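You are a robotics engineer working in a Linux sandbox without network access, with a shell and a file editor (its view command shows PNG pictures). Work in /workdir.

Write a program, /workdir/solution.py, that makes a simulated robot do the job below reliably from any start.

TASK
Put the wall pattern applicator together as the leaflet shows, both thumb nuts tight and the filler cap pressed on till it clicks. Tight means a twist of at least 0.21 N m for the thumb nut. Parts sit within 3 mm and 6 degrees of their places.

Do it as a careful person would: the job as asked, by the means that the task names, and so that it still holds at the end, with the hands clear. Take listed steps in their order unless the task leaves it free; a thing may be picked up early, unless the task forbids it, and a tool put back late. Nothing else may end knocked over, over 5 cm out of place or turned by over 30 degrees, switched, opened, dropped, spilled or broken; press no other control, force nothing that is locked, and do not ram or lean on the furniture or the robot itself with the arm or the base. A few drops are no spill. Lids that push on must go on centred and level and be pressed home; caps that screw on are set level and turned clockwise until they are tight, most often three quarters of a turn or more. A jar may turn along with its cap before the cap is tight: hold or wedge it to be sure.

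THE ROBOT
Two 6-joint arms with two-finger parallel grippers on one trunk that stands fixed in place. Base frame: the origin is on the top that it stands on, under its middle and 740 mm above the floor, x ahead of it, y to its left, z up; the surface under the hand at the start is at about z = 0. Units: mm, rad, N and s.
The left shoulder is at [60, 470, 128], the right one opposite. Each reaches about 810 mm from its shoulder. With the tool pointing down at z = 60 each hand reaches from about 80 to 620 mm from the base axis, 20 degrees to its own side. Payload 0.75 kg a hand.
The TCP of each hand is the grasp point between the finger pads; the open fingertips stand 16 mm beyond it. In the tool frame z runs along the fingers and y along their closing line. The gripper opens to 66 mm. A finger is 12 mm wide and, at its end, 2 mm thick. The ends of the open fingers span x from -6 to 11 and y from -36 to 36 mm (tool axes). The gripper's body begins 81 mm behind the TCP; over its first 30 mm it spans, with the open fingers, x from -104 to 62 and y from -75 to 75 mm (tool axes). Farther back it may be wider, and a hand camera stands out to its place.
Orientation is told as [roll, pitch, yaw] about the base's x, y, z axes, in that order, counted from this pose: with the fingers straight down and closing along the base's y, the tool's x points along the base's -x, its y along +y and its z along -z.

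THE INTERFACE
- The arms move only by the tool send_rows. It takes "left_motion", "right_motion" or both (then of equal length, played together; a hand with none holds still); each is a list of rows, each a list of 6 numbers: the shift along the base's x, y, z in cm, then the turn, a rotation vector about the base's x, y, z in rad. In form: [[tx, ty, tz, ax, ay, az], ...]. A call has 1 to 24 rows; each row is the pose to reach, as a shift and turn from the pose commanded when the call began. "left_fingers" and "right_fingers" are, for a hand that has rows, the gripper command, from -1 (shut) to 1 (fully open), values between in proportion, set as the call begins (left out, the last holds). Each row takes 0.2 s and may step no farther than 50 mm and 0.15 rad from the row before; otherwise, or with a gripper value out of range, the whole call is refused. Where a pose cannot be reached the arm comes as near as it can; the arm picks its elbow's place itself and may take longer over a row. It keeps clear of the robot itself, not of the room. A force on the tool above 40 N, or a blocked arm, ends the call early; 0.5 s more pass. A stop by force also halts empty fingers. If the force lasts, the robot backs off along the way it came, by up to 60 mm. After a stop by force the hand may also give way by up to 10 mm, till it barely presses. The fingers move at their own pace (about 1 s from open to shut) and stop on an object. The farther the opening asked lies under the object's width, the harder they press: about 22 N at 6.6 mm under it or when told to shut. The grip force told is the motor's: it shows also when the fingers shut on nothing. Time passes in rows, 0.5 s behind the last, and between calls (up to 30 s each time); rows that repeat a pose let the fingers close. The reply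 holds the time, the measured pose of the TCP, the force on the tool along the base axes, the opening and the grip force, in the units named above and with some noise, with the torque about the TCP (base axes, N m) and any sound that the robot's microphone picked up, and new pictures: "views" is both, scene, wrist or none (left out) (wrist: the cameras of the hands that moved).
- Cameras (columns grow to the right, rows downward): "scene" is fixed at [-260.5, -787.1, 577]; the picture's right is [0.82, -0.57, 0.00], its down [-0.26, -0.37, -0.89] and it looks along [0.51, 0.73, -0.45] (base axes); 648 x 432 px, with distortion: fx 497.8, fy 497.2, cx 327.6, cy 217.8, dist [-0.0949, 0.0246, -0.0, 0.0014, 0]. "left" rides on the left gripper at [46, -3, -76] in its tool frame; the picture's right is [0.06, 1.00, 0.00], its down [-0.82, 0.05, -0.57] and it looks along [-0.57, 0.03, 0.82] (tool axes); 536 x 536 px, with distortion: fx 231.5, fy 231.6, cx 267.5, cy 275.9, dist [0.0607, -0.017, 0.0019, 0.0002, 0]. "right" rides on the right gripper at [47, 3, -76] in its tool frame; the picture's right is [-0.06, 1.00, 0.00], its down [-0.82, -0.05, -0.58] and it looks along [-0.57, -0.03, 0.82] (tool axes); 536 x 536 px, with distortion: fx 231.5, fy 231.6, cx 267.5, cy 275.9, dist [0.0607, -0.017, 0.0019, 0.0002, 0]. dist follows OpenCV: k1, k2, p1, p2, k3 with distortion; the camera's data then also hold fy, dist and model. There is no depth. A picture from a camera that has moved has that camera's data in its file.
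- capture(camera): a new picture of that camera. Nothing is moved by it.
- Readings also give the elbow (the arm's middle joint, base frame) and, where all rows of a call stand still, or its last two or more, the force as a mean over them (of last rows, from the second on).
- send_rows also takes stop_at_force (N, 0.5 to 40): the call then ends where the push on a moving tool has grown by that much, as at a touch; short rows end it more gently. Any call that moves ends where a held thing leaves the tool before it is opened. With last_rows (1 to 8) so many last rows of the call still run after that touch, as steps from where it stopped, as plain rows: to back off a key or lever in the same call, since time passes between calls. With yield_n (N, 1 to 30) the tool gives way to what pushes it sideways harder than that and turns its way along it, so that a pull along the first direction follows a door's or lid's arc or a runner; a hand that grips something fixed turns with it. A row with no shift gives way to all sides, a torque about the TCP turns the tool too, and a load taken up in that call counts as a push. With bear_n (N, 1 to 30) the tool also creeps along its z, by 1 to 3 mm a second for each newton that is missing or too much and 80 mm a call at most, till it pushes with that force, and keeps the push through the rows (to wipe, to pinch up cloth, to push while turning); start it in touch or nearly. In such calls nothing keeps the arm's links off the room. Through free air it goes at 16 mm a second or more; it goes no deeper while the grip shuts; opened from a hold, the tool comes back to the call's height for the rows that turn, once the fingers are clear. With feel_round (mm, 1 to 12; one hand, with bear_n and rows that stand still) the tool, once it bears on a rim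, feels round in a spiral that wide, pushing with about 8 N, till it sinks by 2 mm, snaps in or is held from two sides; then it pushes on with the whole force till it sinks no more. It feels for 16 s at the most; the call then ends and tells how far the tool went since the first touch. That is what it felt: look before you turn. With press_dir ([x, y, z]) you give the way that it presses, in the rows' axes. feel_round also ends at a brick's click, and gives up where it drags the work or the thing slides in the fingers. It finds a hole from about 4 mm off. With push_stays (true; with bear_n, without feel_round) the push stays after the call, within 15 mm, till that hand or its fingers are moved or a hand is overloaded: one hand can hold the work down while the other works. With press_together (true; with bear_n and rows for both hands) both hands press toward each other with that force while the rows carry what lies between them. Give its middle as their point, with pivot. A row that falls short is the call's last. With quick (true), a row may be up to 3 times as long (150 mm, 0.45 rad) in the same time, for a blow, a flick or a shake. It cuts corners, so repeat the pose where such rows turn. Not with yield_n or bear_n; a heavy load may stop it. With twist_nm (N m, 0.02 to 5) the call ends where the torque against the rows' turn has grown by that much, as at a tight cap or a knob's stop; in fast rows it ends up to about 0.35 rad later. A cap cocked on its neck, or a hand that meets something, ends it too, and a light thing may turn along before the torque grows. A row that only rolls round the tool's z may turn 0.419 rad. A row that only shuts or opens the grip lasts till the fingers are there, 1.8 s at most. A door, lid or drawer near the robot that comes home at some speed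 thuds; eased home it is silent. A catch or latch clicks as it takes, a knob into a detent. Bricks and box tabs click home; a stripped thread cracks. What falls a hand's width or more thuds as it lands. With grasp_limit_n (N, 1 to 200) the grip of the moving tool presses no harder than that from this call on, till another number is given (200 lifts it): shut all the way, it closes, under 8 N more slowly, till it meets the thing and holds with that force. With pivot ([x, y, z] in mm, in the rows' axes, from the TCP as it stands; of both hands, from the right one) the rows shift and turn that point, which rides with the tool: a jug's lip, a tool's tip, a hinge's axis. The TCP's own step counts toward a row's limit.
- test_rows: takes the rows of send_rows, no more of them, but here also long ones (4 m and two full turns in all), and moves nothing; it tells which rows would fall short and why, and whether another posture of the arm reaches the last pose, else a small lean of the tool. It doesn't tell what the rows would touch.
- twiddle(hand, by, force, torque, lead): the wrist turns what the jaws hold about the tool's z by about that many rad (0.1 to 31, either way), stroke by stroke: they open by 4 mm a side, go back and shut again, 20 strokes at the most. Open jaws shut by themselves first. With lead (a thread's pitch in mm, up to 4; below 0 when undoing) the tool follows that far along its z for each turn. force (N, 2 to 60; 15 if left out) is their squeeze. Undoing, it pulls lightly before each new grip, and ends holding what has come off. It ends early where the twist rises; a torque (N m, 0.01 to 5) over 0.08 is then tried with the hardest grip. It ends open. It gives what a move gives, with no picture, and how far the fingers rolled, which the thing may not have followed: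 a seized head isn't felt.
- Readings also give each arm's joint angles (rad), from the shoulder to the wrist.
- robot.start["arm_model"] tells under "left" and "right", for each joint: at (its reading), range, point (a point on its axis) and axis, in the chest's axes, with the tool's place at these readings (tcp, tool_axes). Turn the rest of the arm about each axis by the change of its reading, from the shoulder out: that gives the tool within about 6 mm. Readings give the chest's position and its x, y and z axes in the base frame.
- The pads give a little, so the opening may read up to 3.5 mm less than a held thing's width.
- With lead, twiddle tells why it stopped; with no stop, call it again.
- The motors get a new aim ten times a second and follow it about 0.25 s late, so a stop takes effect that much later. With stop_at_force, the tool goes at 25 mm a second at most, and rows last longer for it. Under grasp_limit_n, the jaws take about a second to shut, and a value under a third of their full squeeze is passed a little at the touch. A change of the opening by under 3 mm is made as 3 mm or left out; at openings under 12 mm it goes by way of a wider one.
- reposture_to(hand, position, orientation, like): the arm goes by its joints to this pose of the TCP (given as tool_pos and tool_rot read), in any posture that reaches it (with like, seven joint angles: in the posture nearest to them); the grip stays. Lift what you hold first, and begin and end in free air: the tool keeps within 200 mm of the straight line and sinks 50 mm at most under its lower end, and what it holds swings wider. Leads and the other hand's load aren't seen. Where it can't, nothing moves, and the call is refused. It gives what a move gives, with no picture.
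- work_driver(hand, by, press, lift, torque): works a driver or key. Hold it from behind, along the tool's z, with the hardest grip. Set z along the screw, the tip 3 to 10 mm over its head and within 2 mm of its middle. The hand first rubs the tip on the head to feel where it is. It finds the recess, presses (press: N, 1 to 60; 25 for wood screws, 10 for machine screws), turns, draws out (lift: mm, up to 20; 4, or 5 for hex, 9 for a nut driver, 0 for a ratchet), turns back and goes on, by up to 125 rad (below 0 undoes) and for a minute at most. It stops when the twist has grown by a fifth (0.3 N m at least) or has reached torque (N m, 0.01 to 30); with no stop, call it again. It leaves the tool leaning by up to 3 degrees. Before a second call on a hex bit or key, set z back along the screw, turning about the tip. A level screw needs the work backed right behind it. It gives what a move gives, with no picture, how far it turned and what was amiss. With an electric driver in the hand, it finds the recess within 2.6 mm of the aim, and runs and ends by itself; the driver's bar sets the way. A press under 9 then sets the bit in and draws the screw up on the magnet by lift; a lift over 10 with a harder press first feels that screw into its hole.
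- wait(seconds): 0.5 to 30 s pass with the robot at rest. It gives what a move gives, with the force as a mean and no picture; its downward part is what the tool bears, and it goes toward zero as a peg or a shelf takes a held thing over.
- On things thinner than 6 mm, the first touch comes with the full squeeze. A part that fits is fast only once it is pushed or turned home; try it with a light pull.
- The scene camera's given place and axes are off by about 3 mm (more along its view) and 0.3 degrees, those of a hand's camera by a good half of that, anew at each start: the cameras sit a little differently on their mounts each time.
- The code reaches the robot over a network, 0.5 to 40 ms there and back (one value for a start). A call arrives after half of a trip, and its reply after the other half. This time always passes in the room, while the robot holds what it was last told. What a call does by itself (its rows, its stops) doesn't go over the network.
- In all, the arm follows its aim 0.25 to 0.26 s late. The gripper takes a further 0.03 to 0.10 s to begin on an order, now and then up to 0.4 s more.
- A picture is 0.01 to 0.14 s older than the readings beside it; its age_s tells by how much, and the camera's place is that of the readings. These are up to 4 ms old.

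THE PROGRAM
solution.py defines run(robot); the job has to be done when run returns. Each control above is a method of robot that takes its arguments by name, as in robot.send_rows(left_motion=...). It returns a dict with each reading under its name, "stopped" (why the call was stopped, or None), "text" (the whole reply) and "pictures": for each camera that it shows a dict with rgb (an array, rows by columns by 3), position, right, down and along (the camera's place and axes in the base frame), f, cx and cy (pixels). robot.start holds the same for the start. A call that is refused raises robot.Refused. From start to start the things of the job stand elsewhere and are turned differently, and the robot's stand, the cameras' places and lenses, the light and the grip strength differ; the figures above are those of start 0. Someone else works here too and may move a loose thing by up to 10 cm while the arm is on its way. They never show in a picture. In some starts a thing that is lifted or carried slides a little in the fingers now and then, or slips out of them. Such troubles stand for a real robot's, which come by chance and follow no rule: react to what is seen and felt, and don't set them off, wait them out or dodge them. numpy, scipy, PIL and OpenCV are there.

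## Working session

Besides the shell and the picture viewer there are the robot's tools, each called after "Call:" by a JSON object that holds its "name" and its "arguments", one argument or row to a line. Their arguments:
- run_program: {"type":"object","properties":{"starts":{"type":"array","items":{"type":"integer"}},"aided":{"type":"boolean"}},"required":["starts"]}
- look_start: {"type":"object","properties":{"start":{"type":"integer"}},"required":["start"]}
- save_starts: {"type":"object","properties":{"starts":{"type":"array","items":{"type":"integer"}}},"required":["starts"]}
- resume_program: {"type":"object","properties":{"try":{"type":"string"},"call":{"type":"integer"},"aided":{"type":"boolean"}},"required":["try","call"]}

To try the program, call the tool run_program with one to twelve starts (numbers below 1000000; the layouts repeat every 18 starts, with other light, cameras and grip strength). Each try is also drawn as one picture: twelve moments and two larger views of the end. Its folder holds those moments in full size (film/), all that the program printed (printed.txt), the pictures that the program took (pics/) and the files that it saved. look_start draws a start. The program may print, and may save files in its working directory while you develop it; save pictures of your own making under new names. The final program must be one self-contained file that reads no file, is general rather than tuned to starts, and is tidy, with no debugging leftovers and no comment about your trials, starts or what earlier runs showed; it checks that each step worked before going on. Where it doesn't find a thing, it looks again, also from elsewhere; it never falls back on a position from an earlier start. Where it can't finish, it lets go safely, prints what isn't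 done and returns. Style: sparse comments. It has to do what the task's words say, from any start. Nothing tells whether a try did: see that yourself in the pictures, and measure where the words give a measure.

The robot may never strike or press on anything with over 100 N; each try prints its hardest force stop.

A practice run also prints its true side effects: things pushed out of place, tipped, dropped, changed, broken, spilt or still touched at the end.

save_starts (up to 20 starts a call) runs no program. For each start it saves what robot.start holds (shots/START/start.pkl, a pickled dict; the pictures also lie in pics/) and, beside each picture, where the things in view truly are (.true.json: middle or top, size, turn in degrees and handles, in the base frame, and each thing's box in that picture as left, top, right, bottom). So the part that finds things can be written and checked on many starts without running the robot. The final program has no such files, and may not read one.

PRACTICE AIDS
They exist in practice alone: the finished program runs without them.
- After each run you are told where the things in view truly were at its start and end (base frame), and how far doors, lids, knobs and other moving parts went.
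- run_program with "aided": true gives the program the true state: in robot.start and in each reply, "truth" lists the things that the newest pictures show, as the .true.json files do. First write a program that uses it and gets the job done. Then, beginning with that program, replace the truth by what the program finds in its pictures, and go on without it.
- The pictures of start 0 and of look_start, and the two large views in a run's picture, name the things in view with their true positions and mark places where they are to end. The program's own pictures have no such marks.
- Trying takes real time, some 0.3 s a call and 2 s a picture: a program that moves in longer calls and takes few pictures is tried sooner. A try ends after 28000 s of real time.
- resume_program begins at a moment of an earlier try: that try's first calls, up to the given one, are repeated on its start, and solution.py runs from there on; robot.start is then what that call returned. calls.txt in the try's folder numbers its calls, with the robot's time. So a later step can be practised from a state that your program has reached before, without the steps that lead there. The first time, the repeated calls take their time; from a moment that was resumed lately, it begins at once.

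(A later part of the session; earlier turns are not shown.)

```bash
cd /workdir && cat p/2_view.py p/3_parts.py p/4_calib.py
```

```text
# ---------------------------------------------------------------- shapes

def hull(corners):
    """A convex solid as rows (normal, offset); inside, every row is negative."""
    planes = ConvexHull(corners).equations
    return planes[np.unique(planes.round(4), axis=0, return_index=True)[1]]


def cuboid(low, high):
    return np.c_[np.r_[np.eye(3), -np.eye(3)], np.r_[-np.maximum(low, high), np.minimum(low, high)]]


def moved(solids, M):
    back = inv(M)
    return [solid @ back for solid in solids]


def hidden(solids, eye, points, grow):
    """Which points lie behind or inside the solids, grown by so many mm, seen from the eye."""
    mask = np.zeros(len(points), bool)
    rays = points - eye
    for solid in solids:
        slope = rays @ solid[:, :3].T + 1e-12
        t = (grow - solid[:, 3] - solid[:, :3] @ eye) / slope
        mask |= np.where(slope < 0, t, 0).max(1) < np.where(slope < 0, 1, t).min(1).clip(None, 1)
    return mask


def clearance(solids, points):
    if not len(points):
        return np.inf
    return min((points @ solid[:, :3].T + solid[:, 3]).max(1).min() for solid in solids)


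class Shape:
    """Edges to look for in pictures, with solids and surface points to keep clear of."""

    def __init__(self, spacing):
        self.spacing = spacing
        self.points, self.tangents, self.cloud = (np.zeros((0, 3)) for _ in range(3))
        self.solids, self.barrels = [], []

    def edges(self, points, tangents):
        self.points = np.r_[self.points, points]
        self.tangents = np.r_[self.tangents, np.broadcast_to(tangents, points.shape)]

    def line(self, a, b, spacing=None):
        a, b = np.array(a, float), np.array(b, float)
        length = norm(b - a)
        n = max(1, round(length / (spacing or self.spacing)))
        end = min(0.25, 0.8 / length)
        self.edges(a + (end + (1 - 2 * end) * (np.arange(n)[:, None] + 0.5) / n) * (b - a), (b - a) / length)

    def outline(self, corners, spacing=None):
        for a, b in zip(corners, corners[1:] + corners[:1]):
            self.line(a, b, spacing)

    def rectangle(self, x0, x1, y0, y1, z, spacing=None):
        self.outline([(x0, y0, z), (x1, y0, z), (x1, y1, z), (x0, y1, z)], spacing)

    def circle(self, centre, radius, n, axis=2):
        a = np.arange(n) * 2 * math.pi / n
        plane = np.roll(np.eye(3), -axis - 1, 0)[:2]
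        self.edges(centre + radius * np.c_[np.cos(a), np.sin(a)] @ plane, np.c_[-np.sin(a), np.cos(a)] @ plane)

    def box(self, low, high, drawn=False, grain=5):
        self.solids.append(cuboid(low, high))
        steps = [np.linspace(a, b, math.ceil(abs(b - a) / grain) + 1) for a, b in zip(low, high)]
        grid = np.stack(np.meshgrid(*steps), -1).reshape(-1, 3)
        self.cloud = np.r_[self.cloud, grid[((grid == low) | (grid == high)).any(1)]]
        if drawn:
            for z in low[2], high[2]:
                self.rectangle(low[0], high[0], low[1], high[1], z)
            for x, y in itertools.product((low[0], high[0]), (low[1], high[1])):
                self.line((x, y, low[2]), (x, y, high[2]), 2)

    def barrel(self, foot, radius, length, n=0, axis=2):
        axes, foot = np.roll(np.eye(3), -axis - 1, 0), np.array(foot, float)
        sides = 8 if radius < 5 else 20
        a = np.arange(sides) * 2 * math.pi / sides
        ring = np.c_[np.cos(a), np.sin(a)] @ axes[:2]
        normals = np.r_[ring, [axes[2], -axes[2]]]
        self.solids.append(np.c_[normals, -normals @ foot - np.r_[[radius * math.cos(a[1] / 2)] * sides, length, 0]])
        along = np.linspace(0, length, math.ceil(length / 5) + 1)[:, None, None] * axes[2]
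        self.cloud = np.r_[self.cloud, (foot + radius * ring + along).reshape(-1, 3), [foot, foot + length * axes[2]]]
        if n:
            self.barrels.append((foot, axes[2], radius, length * np.linspace(0.15, 0.85, n)[:, None]))

    def seen_from(self, eye):
        """Edge points and tangents that the shape itself does not hide."""
        points, tangents = [self.points], [self.tangents]
        for foot, axis, radius, heights in self.barrels:
            out = eye - foot - axis * ((eye - foot) @ axis)
            k = min(radius / norm(out), 1)
            out = out / norm(out)
            across = np.cross(axis, out) * math.sqrt(1 - k * k)
            for side in -1, 1:
                points.append(foot + radius * (k * out + side * across) + heights * axis)
                tangents.append(np.broadcast_to(axis, points[-1].shape))
        points, tangents = np.concatenate(points), np.concatenate(tangents)
        shown = ~hidden(self.solids, eye, points, -0.15)
        return points[shown], tangents[shown]


FINGER = np.array([(-1.4, 0, 16.6), (8.4, 0, 16.6), (8.4, 1.9, 16.6), (-1.4, 1.9, 16.6), (16.7, 20.3, -25),
                   (-16, 20.3, -25), (-27, 3, -55), (24, 3, -55), (24, 30, -60), (-27, 30, -60)])
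FINGER_SOLID = hull(FINGER)
PALM = [((-35, -75, -112), (25, 75, -75)), ((-105, -23, -128), (-35, 23, -80)),
        ((25, -12, -100), (56, 12, -50)), ((-40, -40, -235), (62, 40, -100))]
PALM_SOLIDS = [cuboid(*box) for box in PALM]
PALM_CORNERS = np.array([corner for box in PALM for corner in itertools.product(*zip(*box))], float)


def finger_solids(width):
    solid = FINGER_SOLID @ shift(y=-width / 2)
    return [solid, solid * [1, -1, 1, 1]]


def finger_corners(width):
    corners = FINGER + width / 2 * Y
    return [corners, corners * [1, -1, 1]]


def finger_shape(width):
    shape = Shape(1.5)
    for s in -1, 1:
        y = s * width / 2
        shape.line((8.42, y + s * 1.88, 16.6), (16.65, y + s * 20.32, -25))
        shape.line((-1.4, y - s * 0.08, 16.6), (-23.56, y + s * 6.02, -45))
        shape.line((-1.4, y - s * 0.08, 16.6), (8.42, y - s * 0.08, 16.6), 1)
    return shape


# ---------------------------------------------------------------- pictures

def camera_pose(picture):
    u, _, v = np.linalg.svd(np.array([picture["right"], picture["down"], picture["along"]]).T)
    M = shift(*picture["position"])
    M[:3, :3] = u @ v
    return M


class View:
    """A picture from a wrist camera."""

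    def __init__(self, arm, picture):
        self.arm, self.q, self.width = arm, arm.q.copy(), arm.width
        self.rgb = picture["rgb"]
        self.size = self.rgb.shape[0]
        self.lens = np.array([[picture["f"], 0, picture["cx"]], [0, picture["fy"], picture["cy"]], [0, 0, 1]])
        self.dist = np.array(picture["dist"], float)
        self.image = cv2.GaussianBlur(self.rgb.astype(np.float32), (0, 0), 0.6)
        self.update()

    def update(self):
        self.tool = self.arm.tool(self.q)
        self.pose = self.tool @ self.arm.mount
        self.eye, self.back = self.pose[:3, 3], inv(self.pose)

    def pixels(self, points):
        points = apply(self.back, points)
        k1, k2, p1, p2 = self.dist[:4]
        x, y = (np.clip(points[..., i] / np.maximum(points[..., 2], 1e-3), -1.6, 1.6) for i in (0, 1))
        r = x * x + y * y
        k = 1 + r * (k1 + k2 * r)
        u = x * k + 2 * p1 * x * y + p2 * (r + 2 * x * x)
        v = y * k + p1 * (r + 2 * y * y) + 2 * p2 * x * y
        return np.stack([u, v], -1) * self.lens.diagonal()[:2] + self.lens[:2, 2]

    def ground(self, pixels, z):
        """Where the pixels' rays meet the level z."""
        flat = cv2.undistortPoints(np.array(pixels, float).reshape(-1, 1, 2), self.lens, self.dist)[:, 0]
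        rays = np.c_[flat, np.ones(len(flat))] @ self.pose[:3, :3].T
        return self.eye + rays * ((z - self.eye[2]) / np.minimum(rays[:, 2], -1e-3))[:, None]

    @cached_property
    def free(self):
        """Pixels that the fingers leave free."""
        mask = np.ones((self.size, self.size), np.uint8)
        t = np.linspace(0, 1, 7)[:, None, None, None]
        for corners in finger_corners(self.width):
            chords = (t * corners[:, None] + (1 - t) * corners).reshape(-1, 3)
            cv2.fillConvexPoly(mask, cv2.convexHull(self.pixels(apply(self.tool, chords)).astype(np.int32)), 0)
        mask[[0, -1]] = mask[:, [0, -1]] = mask[int(0.8 * self.size):] = 0
        return cv2.erode(mask, np.ones((7, 7))) > 0

    def sample(self, layer, pixels):
        at = (pixels + 0.5).astype(int).clip(0, self.size - 1)
        return layer[at[..., 1], at[..., 0]]

    def shows(self, points):
        return self.sample(self.free, self.pixels(points))

    @cached_property
    def contrast(self):
        """How well an edge of each of eight directions fits at each pixel."""
        image = cv2.GaussianBlur(self.image, (0, 0), 0.8)
        gx, gy = cv2.Sobel(image, -1, 1, 0) / 8, cv2.Sobel(image, -1, 0, 1) / 8
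        xx, xy, yy = (gx * gx).sum(2), (gx * gy).sum(2), (gy * gy).sum(2)
        slopes = [np.sqrt(np.abs(xx * c * c + 2 * xy * c * s + yy * s * s))
                  for c, s in ((math.cos(a), math.sin(a)) for a in np.arange(8) * math.pi / 8)]
        total = np.sqrt(xx + yy) + 8
        return np.array([100 * (slopes[k] - slopes[k - 4]) / total * self.free for k in range(8)], np.int8)

    @cached_property
    def colours(self):
        """Hue in degrees, saturation and value, with the colour cast taken out."""
        image = self.image
        top, bottom = image.max(2), image.min(2)
        grey = image[(top - bottom < 0.25 * top) & (top > 60) & (top < 230) & self.free]
        gain = np.median(grey / grey.mean(1, keepdims=True), 0) if len(grey) > 5000 else 1
        return cv2.split(cv2.cvtColor((image / gain).astype(np.float32), cv2.COLOR_RGB2HSV))


# ---------------------------------------------------------------- fitting shapes to pictures

def trace(view, shape, M, blinds=None):
    """The shape's visible edge points with their pixels and the edges' normals there."""
    points, tangents = shape.seen_from(apply(inv(M), view.eye))
    world = apply(M, points)
    pixels = view.pixels(world)
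    keep = (pixels > 4).all(1) & (pixels < view.size - 5).all(1)
    if blinds is not None:
        keep &= ~hidden(moved(finger_solids(view.width), view.tool), view.eye, world, 1.3)
        keep &= ~hidden(blinds, view.eye, world, 0.8)
    along = view.pixels(world[keep] + 0.1 * tangents[keep] @ M[:3, :3].T) - pixels[keep]
    along /= norm(along, axis=1, keepdims=True) + 1e-12
    return points[keep], pixels[keep], along[:, ::-1] * [-1, 1]


def match(view, pixels, normals, reach):
    """Offset along each normal to the likeliest edge within reach, and a weight for it."""
    steps = np.arange(-reach - 1.5, reach + 1.6, 0.5)
    line = pixels[:, None] + normals[:, None] * steps[:, None]
    aside = (normals[:, ::-1] * [-1, 1])[:, None]
    profile = sum(cv2.remap(view.image, (line + k * aside).astype(np.float32), None, cv2.INTER_CUBIC,
                            borderMode=cv2.BORDER_REPLICATE) for k in (-1, 0, 1)) / 3
    slope = norm(profile[:, 2:] - profile[:, :-2], axis=2)
    before, here, after = slope[:, :-2], slope[:, 1:-1], slope[:, 2:]
    merit = ((here >= after) & (here > before)) * np.minimum(here, 25) * np.exp(-1.4 * (steps[2:-2] / reach) ** 2)
    best = np.arange(len(pixels)), merit.argmax(1)
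    a, b, c = before[best], here[best], after[best]
    offset = steps[2:-2][best[1]] + 0.25 * (a - c) / np.minimum(a - 2 * b + c, -1e-6)
    return offset, ((merit[best] > 0) & (b > 4.5)) * np.minimum(b / 20, 1)


Fit = namedtuple("Fit", "pose score count information")


def fit(shape, M, views, doubt, reaches=(4, 3, 2, 1.5), blinds=(), axes=None):
    """Refines the pose M; doubt is how far off it may be along and about the given axes."""
    axes = placed(np.eye(4), M[:3, 3]) if axes is None else axes
    local = inv(axes) @ M
    prior = np.diag(1 / np.array(doubt, float) ** 2)
    d, information, good, count = np.zeros(6), prior, 0, 0
    for reach in (*reaches, reaches[-1]):
        M = axes @ exp(d) @ local
        slopes, offsets, weights = [], [], []
        for view in views:
            points, pixels, normals = trace(view, shape, M, blinds)
            if len(points):
                world = apply(M, points)
                push = np.stack([((view.pixels(world + 0.01 * e) - pixels) * normals).sum(1) * 100
                                 for e in axes[:3, :3].T], 1)
                slopes.append(np.c_[push, np.cross(apply(exp(d) @ local, points) - d[:3], push)])
                for store, value in zip((offsets, weights), match(view, pixels, normals, reach)):
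                    store.append(value)
        if not slopes:
            return Fit(M, 0, 0, prior)
        J, offset, weight = np.concatenate(slopes), np.concatenate(offsets), np.concatenate(weights)
        step = np.zeros(6)
        for scale in 0.6, 0.4, 0.25, 0.25:
            w = weight ** 2 / (1 + ((offset - J @ step) / (scale * reach)) ** 2)
            information = J.T @ (J * w[:, None]) + prior
            step = np.linalg.solve(information, J.T @ (w * offset) - prior @ d)
        d = d + step
        good, count = ((np.abs(offset - J @ step) < 0.7) & (weight > 0)).sum(), len(offset)
    return Fit(axes @ exp(d) @ local, good / count, count, information)


def search(shape, guesses, views, reach, step, best=3):
    """Slides each guess over the table and returns the poses whose edges fit best."""
    span = np.arange(-reach, reach + 0.01, step)
    moves = np.stack(np.meshgrid(span, span), -1).reshape(-1, 2)
    found = []
    for M in guesses:
        total, count = 0, 10
        for view in views:
            points, pixels, normals = trace(view, shape, M)
            pick = np.flatnonzero(view.sample(view.free, pixels))
            pick = pick[::1 + len(pick) // 120]
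            world, pixels = apply(M, points[pick]), pixels[pick]
            way = np.round(np.arctan2(normals[pick, 1], normals[pick, 0]) * 8 / math.pi).astype(int) % 8
            drift = np.stack([view.pixels(world + e) - pixels for e in (X, Y)], 1)
            at = (pixels[:, None] + moves @ drift + 0.5).astype(int).clip(0, view.size - 1)
            total = total + view.contrast[way[:, None], at[..., 1], at[..., 0]].sum(0)
            count += len(pick)
        found.append((total.max() / count, shift(*moves[total.argmax()]) @ M))
    return [M for _, M in sorted(found, key=lambda f: -f[0])[:best]]


def best_fit(shape, guesses, views, doubt, **options):
    return max((fit(shape, M, views, doubt, **options) for M in guesses),
               key=lambda f: f.score * f.count / (f.count + 10))


# ---------------------------------------------------------------- the kit

TOP = 56  # the frame's top above the table
RAIL = 107  # pockets and studs lie this far to each side
STUD, PIN, SLOT, NECK = -26, 26, 86, (120, -50)


def frame_shape():
    shape = Shape(4)
    for s in -1, 1:
        shape.box((-88, s * 96, 0), (140, s * 118, TOP))
        shape.line((-88, s * 118, TOP), (140, s * 118, TOP))
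        shape.line((-88, s * 96, TOP), (83, s * 96, TOP))
        shape.line((-88, s * 96, TOP), (-88, s * 118, TOP))
        for x in -88, 140:
            shape.line((x, s * 118, 28), (x, s * 118, TOP))
        for x in -52, 0, 52:
            shape.rectangle(x - 10.4, x + 10.4, s * RAIL - 7.4, s * RAIL + 7.4, TOP, 2)
        for x in SLOT - 2, SLOT + 2:
            shape.line((x, s * 96, TOP), (x, s * RAIL, TOP), 2)
        shape.line((SLOT - 2, s * RAIL, TOP), (SLOT + 2, s * RAIL, TOP), 2)
        shape.barrel((STUD, s * RAIL, TOP), 3, 34)
        shape.barrel((PIN, s * RAIL, TOP), 3, 28)
    shape.box((96, -96, 0), (140, 96, TOP))
    shape.line((96, -96, TOP), (96, 96, TOP))
    shape.line((140, -118, TOP), (140, 118, TOP))
    shape.box((-88, -96, 0), (-83, 96, 42))
    for x in -88, -83:
        shape.line((x, -96, 42), (x, 96, 42))
    shape.barrel((*NECK, TOP), 10, 8, 3)
    for radius in 10, 6.5:
        shape.circle((*NECK, TOP + 8), radius, 24)
    shape.barrel((140, 0, 40), 15, 94, axis=0)
    return shape


def block_shape():
    shape = Shape(1.6)
    half = [(10, 0), (10, 26), (7.3, 26), (4.3, 22), (4.3, 12.5)]
    profile = half + [(-x, z) for x, z in half[::-1]]
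    for y in -7, 7:
        shape.outline([(x, y, z) for x, z in profile])
    for x, z in profile:
        if z != 22:
            shape.line((x, -7, z), (x, 7, z))
    shape.box((-10, -7, 0), (10, 7, 12.5))
    for s in -1, 1:
        shape.box((s * 10, -7, 0), (s * 4.3, 7, 22))
        shape.box((s * 10, -7, 0), (s * 7.3, 7, 26))
    return shape


def roller_shape():
    shape = Shape(4)
    shape.barrel((0, -74.5, 0), 25, 149, 30, axis=1)
    for s in -1, 1:
        shape.circle((0, s * 74.2, 0), 24.5, 30, axis=1)
        shape.barrel((0, s * 84.75 - 10.25, 0), 9.7, 20.5, 8, axis=1)
        shape.circle((0, s * 95, 0), 9.2, 16, axis=1)
        shape.barrel((0, s * 105.5 - 10.5, 0), 4, 21, 6, axis=1)
    return shape


def wiper_shape():
    shape = Shape(4)
    shape.box((-1.5, -106, 0), (1.5, 106, 33), drawn=True)
    shape.box((-5, -69, 33), (5, 69, 45), drawn=True)
    return shape


def bar_shape():
    shape = Shape(3)
    shape.box((-68, -10, 0), (68, 10, 10), drawn=True)
    for x, z in itertools.product((STUD, PIN), (0, 10)):
        shape.circle((x, 0, z), 3.5, 16)
    return shape


def nut_shape():
    shape = Shape(2)
    shape.barrel((0, 0, 6), 14.1, 10, 4)
    shape.barrel((0, 0, 0), 7, 6)
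    for z, radius, n in (6, 14.1, 30), (16, 14.1, 30), (16, 3, 14), (0, 3, 14):
        shape.circle((0, 0, z), radius, n)
    return shape


def cap_shape():
    shape = Shape(2)
    shape.barrel((0, 0, 0), 13.8, 16, 5)
    for z in 0, 16:
        shape.circle((0, 0, z), 13.8 if z == 0 else 13.6, 30)
    return shape


FRAME = frame_shape()


# ---------------------------------------------------------------- calibration

def heading(arm, point):
    x, y, _ = point - shoulder(arm.side)
    return math.atan2(y, x)


def outward(azimuth, tilt=0.0, lean=0.0, spin=0.0):
    """Tool orientation that points down, tilted away along the azimuth."""
    return turn(azimuth * Z) @ turn(-tilt * Y) @ turn(lean * X) @ turn(spin * Z) @ DOWN


def around_shoulder(arm, azimuth, radius, z, tilt=0):
    a = SIDE[arm.side] * azimuth * DEG
    x, y, _ = shoulder(arm.side)
    return placed(outward(a, tilt * DEG), (x + radius * math.cos(a), y + radius * math.sin(a), z))


def viewpoint(arm, point, distance, tilt=0, lean=0, spin=0):
    """Joints that show the point above the fingertips, tilting farther as the reach needs it."""
    for more in range(0, 65, 5):
        R = outward(heading(arm, point), (tilt + more) * DEG, lean * DEG, spin * DEG)
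        q = arm.solve(placed(R, point - R[:3, :3] @ (arm.mount[:3, 3] + distance * np.array([-0.15, 0, 0.99]))))
        if q is not None and q[2] > 0.65:
            return q
    return None


def find_mount(arm, views):
    """Finds how the camera sits on the hand from the fingers' outline."""
    blend = copy.copy(views[0])
    blend.image = np.mean([view.image for view in views], 0)
    found = fit(finger_shape(blend.width), blend.tool, [blend], [2, 2, 2, 0.002, 0.002, 0.002],
                (12, 10, 8, 5, 3, 2), None, blend.pose)
    if found.score > 0.5:
        arm.mount = inv(found.pose) @ blend.pose


def frame_outline(views):
    """Rough middle and turn (but for quarter turns) of the green frame."""
    x, y = np.meshgrid(np.arange(0, 800, 4.0), np.arange(-600, 600, 4.0))
    grid = np.stack([x, y, np.full_like(x, TOP - 10)], -1)
    votes, seen = 0, 0
    for view in views:
        hue, saturation, value = view.colours
        pixels = view.pixels(grid)
        green = (hue > 95) & (hue < 165) & (saturation > 0.15) & (value > 25) & view.free
        votes, seen = votes + view.sample(green, pixels), seen + view.sample(view.free, pixels)
    mask = cv2.morphologyEx((votes > 0.45 * seen).astype(np.uint8), cv2.MORPH_OPEN, np.ones((7, 7)))
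    n, labels, stats, _ = cv2.connectedComponentsWithStats(mask)
    if n < 2 or stats[1:, 4].max() < 1200:
        return None
    middle, _, angle = cv2.minAreaRect(grid[labels == 1 + stats[1:, 4].argmax()][:, :2].astype(np.float32))
    return shift(*middle) @ turn(angle * DEG * Z)


def sight_frame(view, guesses, wide):
    """Fits the frame in one picture and keeps the result to calibrate that arm."""
    if wide:
        tips = [(0, 0, 0), (0.05, 0, 0), (-0.05, 0, 0), (0, 0.05, 0), (0, -0.05, 0)]
        eye = shift(*view.eye)
        guesses = [eye @ turn(tip) @ inv(eye) @ M @ turn(a * Z)
                   for M in guesses for tip in tips for a in np.arange(-0.09, 0.1, 0.03)]
        guesses = [placed(M, (*view.ground(view.pixels(M[:3, 3]), 0)[0, :2], 0)) for M in guesses]
    guesses = search(FRAME, guesses, [view], 44 if wide else 14, 2, 4 if wide else 1)
    M = best_fit(FRAME, guesses, [view], [15] * 3 + [0.06] * 3, reaches=(8, 6, 4, 3, 2)).pose
    found = fit(FRAME, M, [view], [15] * 3 + [0.06] * 3, (2, 1.5), axes=M)
    if found.score < 0.65 or found.count < 150:
        return None
    lever = inv(found.pose) @ view.pose
    carry = np.block([[np.eye(3), np.cross(np.eye(3), lever[:3, 3])], [np.zeros((3, 3)), np.eye(3)]])
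    spread = np.linalg.inv(found.information) + carry @ np.diag([0.25 ** 2] * 3 + [6e-4 ** 2] * 3) @ carry.T
    view.arm.sightings.append((view.q, lever, np.linalg.cholesky(np.linalg.inv(spread)).T))
    return found.pose


def calibrate(arms, frame):
    """Fits each arm's errors and the frame's pose to all sightings; returns that pose."""
    doubt = np.r_[[0.05] * 6, [4] * 3, [0.6] * 3, [0.003] * 3]

    def pose(x):
        return shift(*x[:2]) @ turn(x[2] * Z)

    def misfit(x):
        out = []
        for arm, fix in zip(arms, x[3:].reshape(2, -1)):
            out.append(fix / doubt)
            for q, lever, weight in arm.sightings:
                out.append(weight @ log(lever @ inv(arm.tool(q, fix) @ arm.mount) @ pose(x)))
        return np.concatenate(out)

    start = np.r_[frame[:2, 3], math.atan2(frame[1, 0], frame[0, 0]), arms[0].fix, arms[1].fix]
    x = least_squares(misfit, start, loss="soft_l1", f_scale=3, x_scale=np.r_[5, 5, 0.02, doubt, doubt],
                      ftol=1e-3, max_nfev=15).x
    arms[0].fix, arms[1].fix = x[3:].reshape(2, -1)
    return pose(x)
```

```bash
cd /workdir && cat p/5_plan.py p/7_job.py
```

```text
# ---------------------------------------------------------------- parts and ways to hold them

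Kind = namedtuple("Kind", "name shape twins holds entry loose")
Hold = namedtuple("Hold", "pose width cost")


def holds(centre, width, spins, reach, tilts=range(-50, 51, 10), leans=(0,), ahead=2.0, cost=0.0):
    """Tool poses in a part's frame; the fingertips pass the centre by reach."""
    return [Hold(shift(*centre) @ turn(lean * DEG * Y) @ turn((spin + flip) * DEG * Z) @ DOWN @ turn(tilt * DEG * Y)
                 @ shift(-ahead, 0, reach - 16.6), width, cost + (tilt / 30) ** 2 + (lean / 30) ** 2)
            for lean in leans for spin in spins for flip in (0, 180) for tilt in tilts]


HALVES = [np.eye(4), turn(math.pi * Z)]
ROUND = [turn(a * DEG * Z) for a in range(0, 360, 30)]
BLOCK = Kind("bearing block", block_shape(), HALVES, holds((0, 0, 13), 14, [0], 3), 12, 3)
ROLLER = Kind("roller", roller_shape(), HALVES, holds((0, 0, 0), 50, [90], 3, leans=(-20, -10, 0, 10, 20)), 14, 4)
WIPER = Kind("wiper", wiper_shape(), HALVES, holds((0, 0, 39), 10, [90], 5), 20, 1)
BAR = Kind("keeper bar", bar_shape(), HALVES, holds((0, 0, 7), 20, [0], 5), 20, 1)
NUT = Kind("thumb nut", nut_shape(), ROUND, holds((0, 0, 10), 28, range(0, 180, 15), 6, ahead=0), 10, 1)
CAP = Kind("filler cap", cap_shape(), ROUND, holds((0, 0, 10), 28, range(0, 180, 15), 5), 8, 1)


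class Part:
    def __init__(self, kind, pose):
        self.kind, self.shape, self.pose = kind, kind.shape, pose
        self.seat = None


def surroundings():
    """The leaflet that leans beyond the frame's handle, and the jig, in the frame's axes."""
    shape = Shape(1)
    for k in range(9):
        shape.box((215 + 22 * k, 22, 0), (237 + 22 * k, 458, 30 * k + 35), grain=20)
    shape.box((-100, -130, 0), (152, 130, 24), grain=8)
    return shape


def trunk():
    shape = Shape(1)
    shape.barrel((0, 0, 0), 52, 40)
    shape.barrel((0, 0, 0), 28, 400)
    return shape


SURROUNDINGS, TRUNK = surroundings(), trunk()
FINGER_POINTS = np.array([FINGER[a] + t * (FINGER[b] - FINGER[a]) for t in np.linspace(0, 1, 9)
                          for a, b in ((0, 1), (2, 3), (2, 4), (3, 5), (0, 6), (1, 7))])


def room(tool, opening, things):
    """The hand's least distance from the table and from the things."""
    fingers = FINGER_POINTS + opening / 2 * Y
    points = apply(tool, np.r_[fingers, fingers * [1, -1, 1]])
    palm = apply(tool, PALM_CORNERS)
    least = min(points[:, 2].min(), palm[:, 2].min())
    solids = finger_solids(opening) + PALM_SOLIDS
    for shape, M in things:
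        cloud = apply(inv(tool) @ M, shape.cloud)
        cloud = cloud[(np.abs(cloud[:, :2]) < 125).all(1) & (cloud[:, 2] < 36)]
        if len(cloud):
            least = min(least, clearance(solids, cloud), clearance(shape.solids, apply(inv(M), points)))
    return least


def strain(arm, tool):
    """How awkward it is for the arm to work at this pose; None where it cannot."""
    low, high = arm.solve(tool, -0.04), arm.solve(shift(z=30) @ tool, -0.02)
    if low is None or high is None:
        return None
    margin = np.minimum(low - LOW, HIGH - low)
    return (0.12 / (margin + 0.05)).clip(0.25).sum() - 1.5 + (low[5] / 2.5) ** 2 + max(0, 1.0 - low[2]) * 2


def passable(tool, opening, things, least):
    return all(room(shift(z=z) @ tool, opening, things) > least for z in (0, 12, 30))


# ---------------------------------------------------------------- the job

SURVEY = [(10, 230, 0), (80, 230, 0), (80, 400, 0), (55, 450, 25), (40, 400, 0), (20, 450, 25), (0, 400, 0)]
FRAME_VIEWS = [(330, 10, 0, 0), (250, 15, -18, -50), (240, 0, 10, -100), (260, 35, 0, -20),
               (250, 15, 18, 50), (240, 0, -10, 100), (240, 20, 0, 150)]
Move = namedtuple("Move", "cost arm hold end")


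class Job:
    def __init__(self, robot):
        self.robot = robot
        self.arms = [Arm(robot, side) for side in SIDE]
        self.frame, self.parts = None, []

    def things(self, *but):
        fixed = [(TRUNK, np.eye(4)), (FRAME, self.frame), (SURROUNDINGS, self.frame)]
        return fixed + [(part.shape, part.pose) for part in self.parts if part not in but]

    def blinds(self, *but):
        shown = [part for part in self.parts if part not in but]
        return [solid for part in shown for solid in moved(part.shape.solids, part.pose)]

    # ---- getting to know the place

    def prepare(self):
        rests = [arm.solve(around_shoulder(arm, -25, 210, 300)) for arm in self.arms]
        for arm, rest in zip(self.arms, rests):
            arm.swing(rest, opening=66)
        survey, guesses = [], None
        for arm, rest in zip(self.arms, rests):
            views = []
            for azimuth, radius, tilt in SURVEY:
                arm.swing(arm.solve(around_shoulder(arm, azimuth, radius, 300, tilt)))
                views.append(arm.look())
            arm.swing(rest)
            find_mount(arm, views)
            for view in views:
                view.update()
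            survey += views
        rough = frame_outline(survey)
        if rough is None:
            raise Trouble("the frame is not to be seen")
        guesses = [rough @ turn(k * math.pi / 2 * Z) @ shift(-26) for k in range(4)]
        for arm, rest in zip(self.arms, rests):
            for distance, tilt, lean, spin in FRAME_VIEWS:
                q = viewpoint(arm, rough[:3, 3] + TOP * Z, distance, tilt, lean, spin)
                if q is not None:
                    arm.swing(q)
                    survey.append(arm.look())
                    seen = sight_frame(survey[-1], guesses, len(arm.sightings) < 3)
                    if seen is not None:
                        self.frame = calibrate(self.arms, seen if self.frame is None else self.frame)
                        guesses = [self.frame]
            arm.swing(rest)
            arm.parked = True
            if len(arm.sightings) < 3:
                raise Trouble("the frame is not recognised")
        for view in survey[:2 * len(SURVEY)]:
            view.update()
            if view.shows(apply(self.frame, FRAME.points)).mean() > 0.5:
                sight_frame(view, guesses, False)
        self.frame = calibrate(self.arms, self.frame)
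        for view in survey:
            view.update()
        return survey

    # ---- moving about

    def aloft(self, arm, tool, height):
        """The pose above this one, with hand and load at that height, drawn in as the reach needs it."""
        points = [finger_corners(arm.width)[0], finger_corners(arm.width)[1], PALM_CORNERS]
        if arm.load:
            points.append(apply(arm.held, arm.load.shape.cloud))
        M = shift(z=max(0, height - apply(tool, np.concatenate(points))[:, 2].min())) @ tool
        inward = -turn(heading(arm, tool[:3, 3]) * Z)[:3, 0]
        for back in range(0, 200, 8):
            for way in inward, -inward:
                if arm.solve(shift(*back * way) @ M) is not None:
                    return shift(*back * way) @ M
        raise Trouble("out of reach")

    def route(self, arm, goal):
        things = self.things(arm.load)
        for height in 108, 150, 210, 280:
            up, over = self.aloft(arm, arm.tool(), height), self.aloft(arm, goal, height)
            first, last = arm.solve(up), arm.solve(over)
            for inward in 0, 0.3, 0.6:
                via = (first + last) / 2 + inward * np.array([0, -1, 1, 0, 0, 0])
                across = arm.arc(first, via)[:-2] + arm.arc(via, last) if inward else arm.arc(first, last)
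                if all(self.clear(arm, arm.tool(q), things) for q in across):
                    return arm.straight(arm.tool(), up)[:-2] + across[:-1] + arm.straight(over, goal)
        raise Trouble("no clear way")

    def clear(self, arm, tool, things):
        if room(tool, arm.width, things) < 5:
            return False
        if arm.load:
            points = apply(tool @ arm.held, arm.load.shape.cloud[::5])
            return all(clearance(shape.solids, apply(inv(M), points)) > 9 for shape, M in things)
        return True

    def park(self, arm):
        if not arm.parked:
            arm.follow(self.route(arm, around_shoulder(arm, -25, 210, 300)))
            arm.parked = True

    def travel(self, arm, goal, **options):
        for other in self.arms:
            if other is not arm and not other.load:
                self.park(other)
        arm.parked = False
        arm.follow(self.route(arm, goal), **options)

    # ---- planning

    def moves(self, part, ends):
        """Every way of either arm to hold the part at one of these poses, easiest first."""
        found = [Move(strain(arm, end @ hold.pose), arm, hold, end)
                 for arm in self.arms for hold in part.kind.holds for end in ends]
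        return sorted((move._replace(cost=move.cost + move.hold.cost) for move in found if move.cost is not None),
                      key=lambda move: move.cost)

    def roomy(self, part, hold, pose, seated):
        if seated:
            return passable(shift(z=part.kind.loose) @ pose @ hold.pose, hold.width + 3, self.things(part), 0.5)
        return passable(pose @ hold.pose, hold.width + 8, self.things(part), 1.0)

    def plan(self, part, ends):
        """The next move that brings the part to one of the ends, or to a free spot on the way."""
        takes, puts = self.moves(part, [part.pose]), self.moves(part, ends)
        take_cost = {(move.arm, id(move.hold)): move.cost for move in takes}
        direct = [put._replace(cost=put.cost + take_cost[put.arm, id(put.hold)])
                  for put in puts if (put.arm, id(put.hold)) in take_cost]
        blocked = set()
        for move in sorted(direct, key=lambda move: move.cost):
            if move.cost < 5 and id(move.hold) not in blocked:
                if not self.roomy(part, move.hold, part.pose, False):
                    blocked.add(id(move.hold))
                elif self.roomy(part, move.hold, move.end, True):
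                    return move, True
        takes = list(itertools.islice((m for m in takes if self.roomy(part, m.hold, m.end, False)), 10))
        puts = list(itertools.islice((m for m in puts if self.roomy(part, m.hold, m.end, True)), 6))
        options = []
        for spot in self.spots(part):
            for yaw in range(0, 360, 30):
                pose = shift(*spot) @ turn(yaw * DEG * Z)
                leave, fetch = ([m._replace(cost=m.cost + cost, end=pose) for m in some
                                 if (cost := strain(m.arm, pose @ m.hold.pose)) is not None] for some in (takes, puts))
                if leave and fetch:
                    options.append([min(some, key=lambda move: move.cost) for some in (leave, fetch)])
        for leave, fetch in sorted(options, key=lambda pair: pair[0].cost + pair[1].cost):
            if all(self.roomy(part, move.hold, move.end, False) for move in (leave, fetch)):
                return leave, False
        raise Trouble("no way to hold it")

    def spots(self, part):
        """Free places on the table that lie well within both arms' reach."""
        radius = norm(part.shape.cloud[:, :2], axis=1).max()
        cloud = np.concatenate([apply(M, shape.cloud) for shape, M in self.things(part)])
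        cloud = cloud[cloud[:, 2] < 120, :2]
        grid = [np.array(p, float) for p in itertools.product(range(80, 460, 20), range(-340, 341, 20))]
        grid.sort(key=lambda p: norm(p - (60, 0)) + 0.5 * abs(p[1]))
        spots = []
        for p in grid:
            if all(norm(p - other) > 50 for other in spots) and norm(cloud - p, axis=1).min() > radius + 25:
                spots.append(p)
        return spots[:16]

    # ---- handling

    def sight(self, arm, part, tool):
        """Measures the part from two places on the way down to it."""
        places = [shift(z=65) @ tool @ shift(x, y, -15) for x, y in ((0, 60), (0, -60), (50, 0), (-50, 0), (0, 0))]
        things, views = self.things(), []
        aside = [M for M in places if arm.solve(M) is not None and room(M, 66, things) > 15]
        for M in aside[:1] + [shift(z=35) @ tool]:
            if views:
                arm.line(M)
            else:
                self.travel(arm, M, opening=66)
            views.append(arm.look())
        guesses = [shift(z=z) @ part.pose @ turn(a * Z) for a in (-0.12, 0, 0.12) for z in (-3, 0, 3)]
        found = best_fit(part.shape, search(part.shape, guesses, views, 9, 1), views,
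                         [4, 4, 4, 0.005, 0.005, 0.2], blinds=self.blinds(part))
        trace_log("pick", part, views[-1], found, np.r_[found.pose[:3, 3] - part.pose[:3, 3], 0, 0, 0])
        if found.score < 0.5:
            raise Trouble("it is not where it was")
        part.pose = found.pose

    def pick(self, arm, part, hold):
        self.sight(arm, part, part.pose @ hold.pose)
        tool = part.pose @ hold.pose
        openings = [min(66, hold.width + more) for more in (16, 12, 8)]
        opening = max(openings, key=lambda w: min(4, room(tool, w, self.things(part))))
        above = apply(part.pose, part.shape.cloud)[:, 2].max() - apply(tool, 16.6 * Z)[2]
        above = min(above, 24) + 3 if opening < hold.width + 16 else 12
        arm.line(shift(z=above + 5) @ tool, 10, opening=opening)
        miss = arm.align(shift(z=above) @ tool, 12 * Z, 0.8)
        arm.slide(-(above + miss[2]) * Z)
        arm.grip(0)
        trace_log("gripped", arm.width, arm.squeeze, log(inv(tool) @ arm.tool()))
        if not hold.width - 4 < arm.width < hold.width + 2:
            raise Trouble("the grip missed")
        slip = log(shift(z=-12) @ inv(arm.tool()) @ tool @ shift(z=12)) * [1, 0, 1, 0, 1, 0]
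        arm.load, arm.held = part, shift(z=12) @ exp(slip) @ shift(z=-12) @ inv(hold.pose)

    def see_load(self, arm, view):
        """Measures how the part sits in the fingers."""
        part, pads = arm.load, view.tool @ shift(2, 0, 11)
        options = dict(blinds=moved(FRAME.solids, self.frame), axes=pads)
        guess = view.tool @ arm.held
        found = fit(part.shape, guess, [view], [0.4, 0.2, 0.4, 0.006, 0.015, 0.006], (3, 2, 1.5), **options)
        if found.score < 0.8:
            slides = [pads @ shift(x, 0, z) @ turn(a * Y) @ inv(pads) @ guess
                      for x in (-3, 0, 3) for z in (-3, 0, 3) for a in (-0.3, -0.15, 0, 0.15, 0.3)]
            other = best_fit(part.shape, slides, [view], [2, 0.2, 2, 0.006, 0.1, 0.006], **options)
            trace_log("slide?", part, view, other, log(inv(pads) @ other.pose @ inv(guess) @ pads))
            if other.score > found.score + 0.12:
                found = other
        trace_log("load", part, view, found, log(inv(pads) @ found.pose @ inv(guess) @ pads))
        arm.held = inv(view.tool) @ found.pose
        part.pose = found.pose

    def see_frame(self, view):
        found = fit(FRAME, self.frame, [view], [1.5, 1.5, 1.5, 0.004, 0.004, 0.004], blinds=self.blinds(),
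                    axes=placed(np.eye(4), view.tool[:3, 3]))
        trace_log("frame", None, view, found, log(inv(view.tool) @ found.pose @ inv(self.frame) @ view.tool))
        return found.pose

    def release(self, arm, opening):
        arm.load.pose = arm.tool() @ arm.held
        arm.grip(opening)
        arm.load = None
        arm.line(shift(z=25) @ arm.tool(), 12)

    def put_down(self, arm, pose, hold):
        part = arm.load
        self.travel(arm, shift(z=20) @ pose @ inv(arm.held))
        self.see_load(arm, arm.look())
        arm.line(shift(z=8) @ pose @ inv(arm.held), 10)
        for _ in range(6):
            before = arm.tool()[2, 3]
            arm.slide(-2.5 * Z)
            if before - arm.tool()[2, 3] < 1.2 and (arm.tool() @ arm.held)[2, 3] < 4:
                break
        trace_log("put", (arm.tool() @ arm.held)[:3, 3] - pose[:3, 3], arm.force)
        self.release(arm, hold.width + 12)
        part.pose = placed(pose, part.pose[:3, 3])

    def fetch(self, part, seat):
        """Takes the part in a grip that suits its seat."""
        for _ in range(4):
            move, direct = self.plan(part, [self.frame @ seat @ twin for twin in part.kind.twins])
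            trace_log("plan", part.kind.name, direct, move.arm.side, move.cost, move.hold.cost, move.end[:3, 3])
            self.pick(move.arm, part, move.hold)
            if direct:
                return move.arm, move.hold, inv(self.frame) @ move.end
            self.put_down(move.arm, move.end, move.hold)
        raise Trouble("no way to bring it")

    def line_up(self, arm, seat):
        """Brings the load above its seat and returns that seat as seen from there."""
        height = arm.load.kind.entry
        self.travel(arm, shift(z=height + 14) @ self.frame @ seat @ inv(arm.held))
        view = arm.look()
        self.see_load(arm, view)
        goal = self.see_frame(view) @ seat
        arm.line(shift(z=height + 7) @ goal @ inv(arm.held), 10)
        return goal

    def enter(self, arm, goal, depth, offset=(0, 0, 0)):
        """Lowers the load from just above its seat; tells how high above the seat it got to."""
        height = arm.load.kind.entry + 2.5
        miss = arm.align(shift(z=height) @ goal @ shift(*offset) @ inv(arm.held), arm.held[:3, 3],
                         angle=min(0.02, 0.5 / norm(arm.load.shape.cloud, axis=1).max()))
        trace_log("aligned", miss, log(inv(goal) @ arm.tool() @ arm.held)[3:] / DEG)
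        arm.slide(-(2.5 + miss[2] + depth) * Z)
        trace_log("entered", log(inv(goal) @ arm.tool() @ arm.held) * [1, 1, 1, 57, 57, 57], arm.force)
        return (arm.tool() @ arm.held)[2, 3] - goal[2, 3]

    def insert(self, arm, seat):
        kind = arm.load.kind
        for k, (x, y) in enumerate([(0, 0), (0, 0), (1.3, 0), (-1.3, 0), (0, 1.3), (0, -1.3)]):
            if k % 3 == 0:
                goal = self.line_up(arm, seat)
            height = self.enter(arm, goal, 5, (x, y, 0))
            if height < kind.entry - 2.5:
                arm.slide((kind.loose - height) * Z)
                height = (arm.tool() @ arm.held)[2, 3] - goal[2, 3]
                trace_log("sunk", log(inv(goal) @ arm.tool() @ arm.held) * [1, 1, 1, 57, 57, 57], arm.force)
                return goal
            arm.line(shift(z=kind.entry + 7) @ goal @ inv(arm.held), 10)
        raise Trouble("it does not go in")
```

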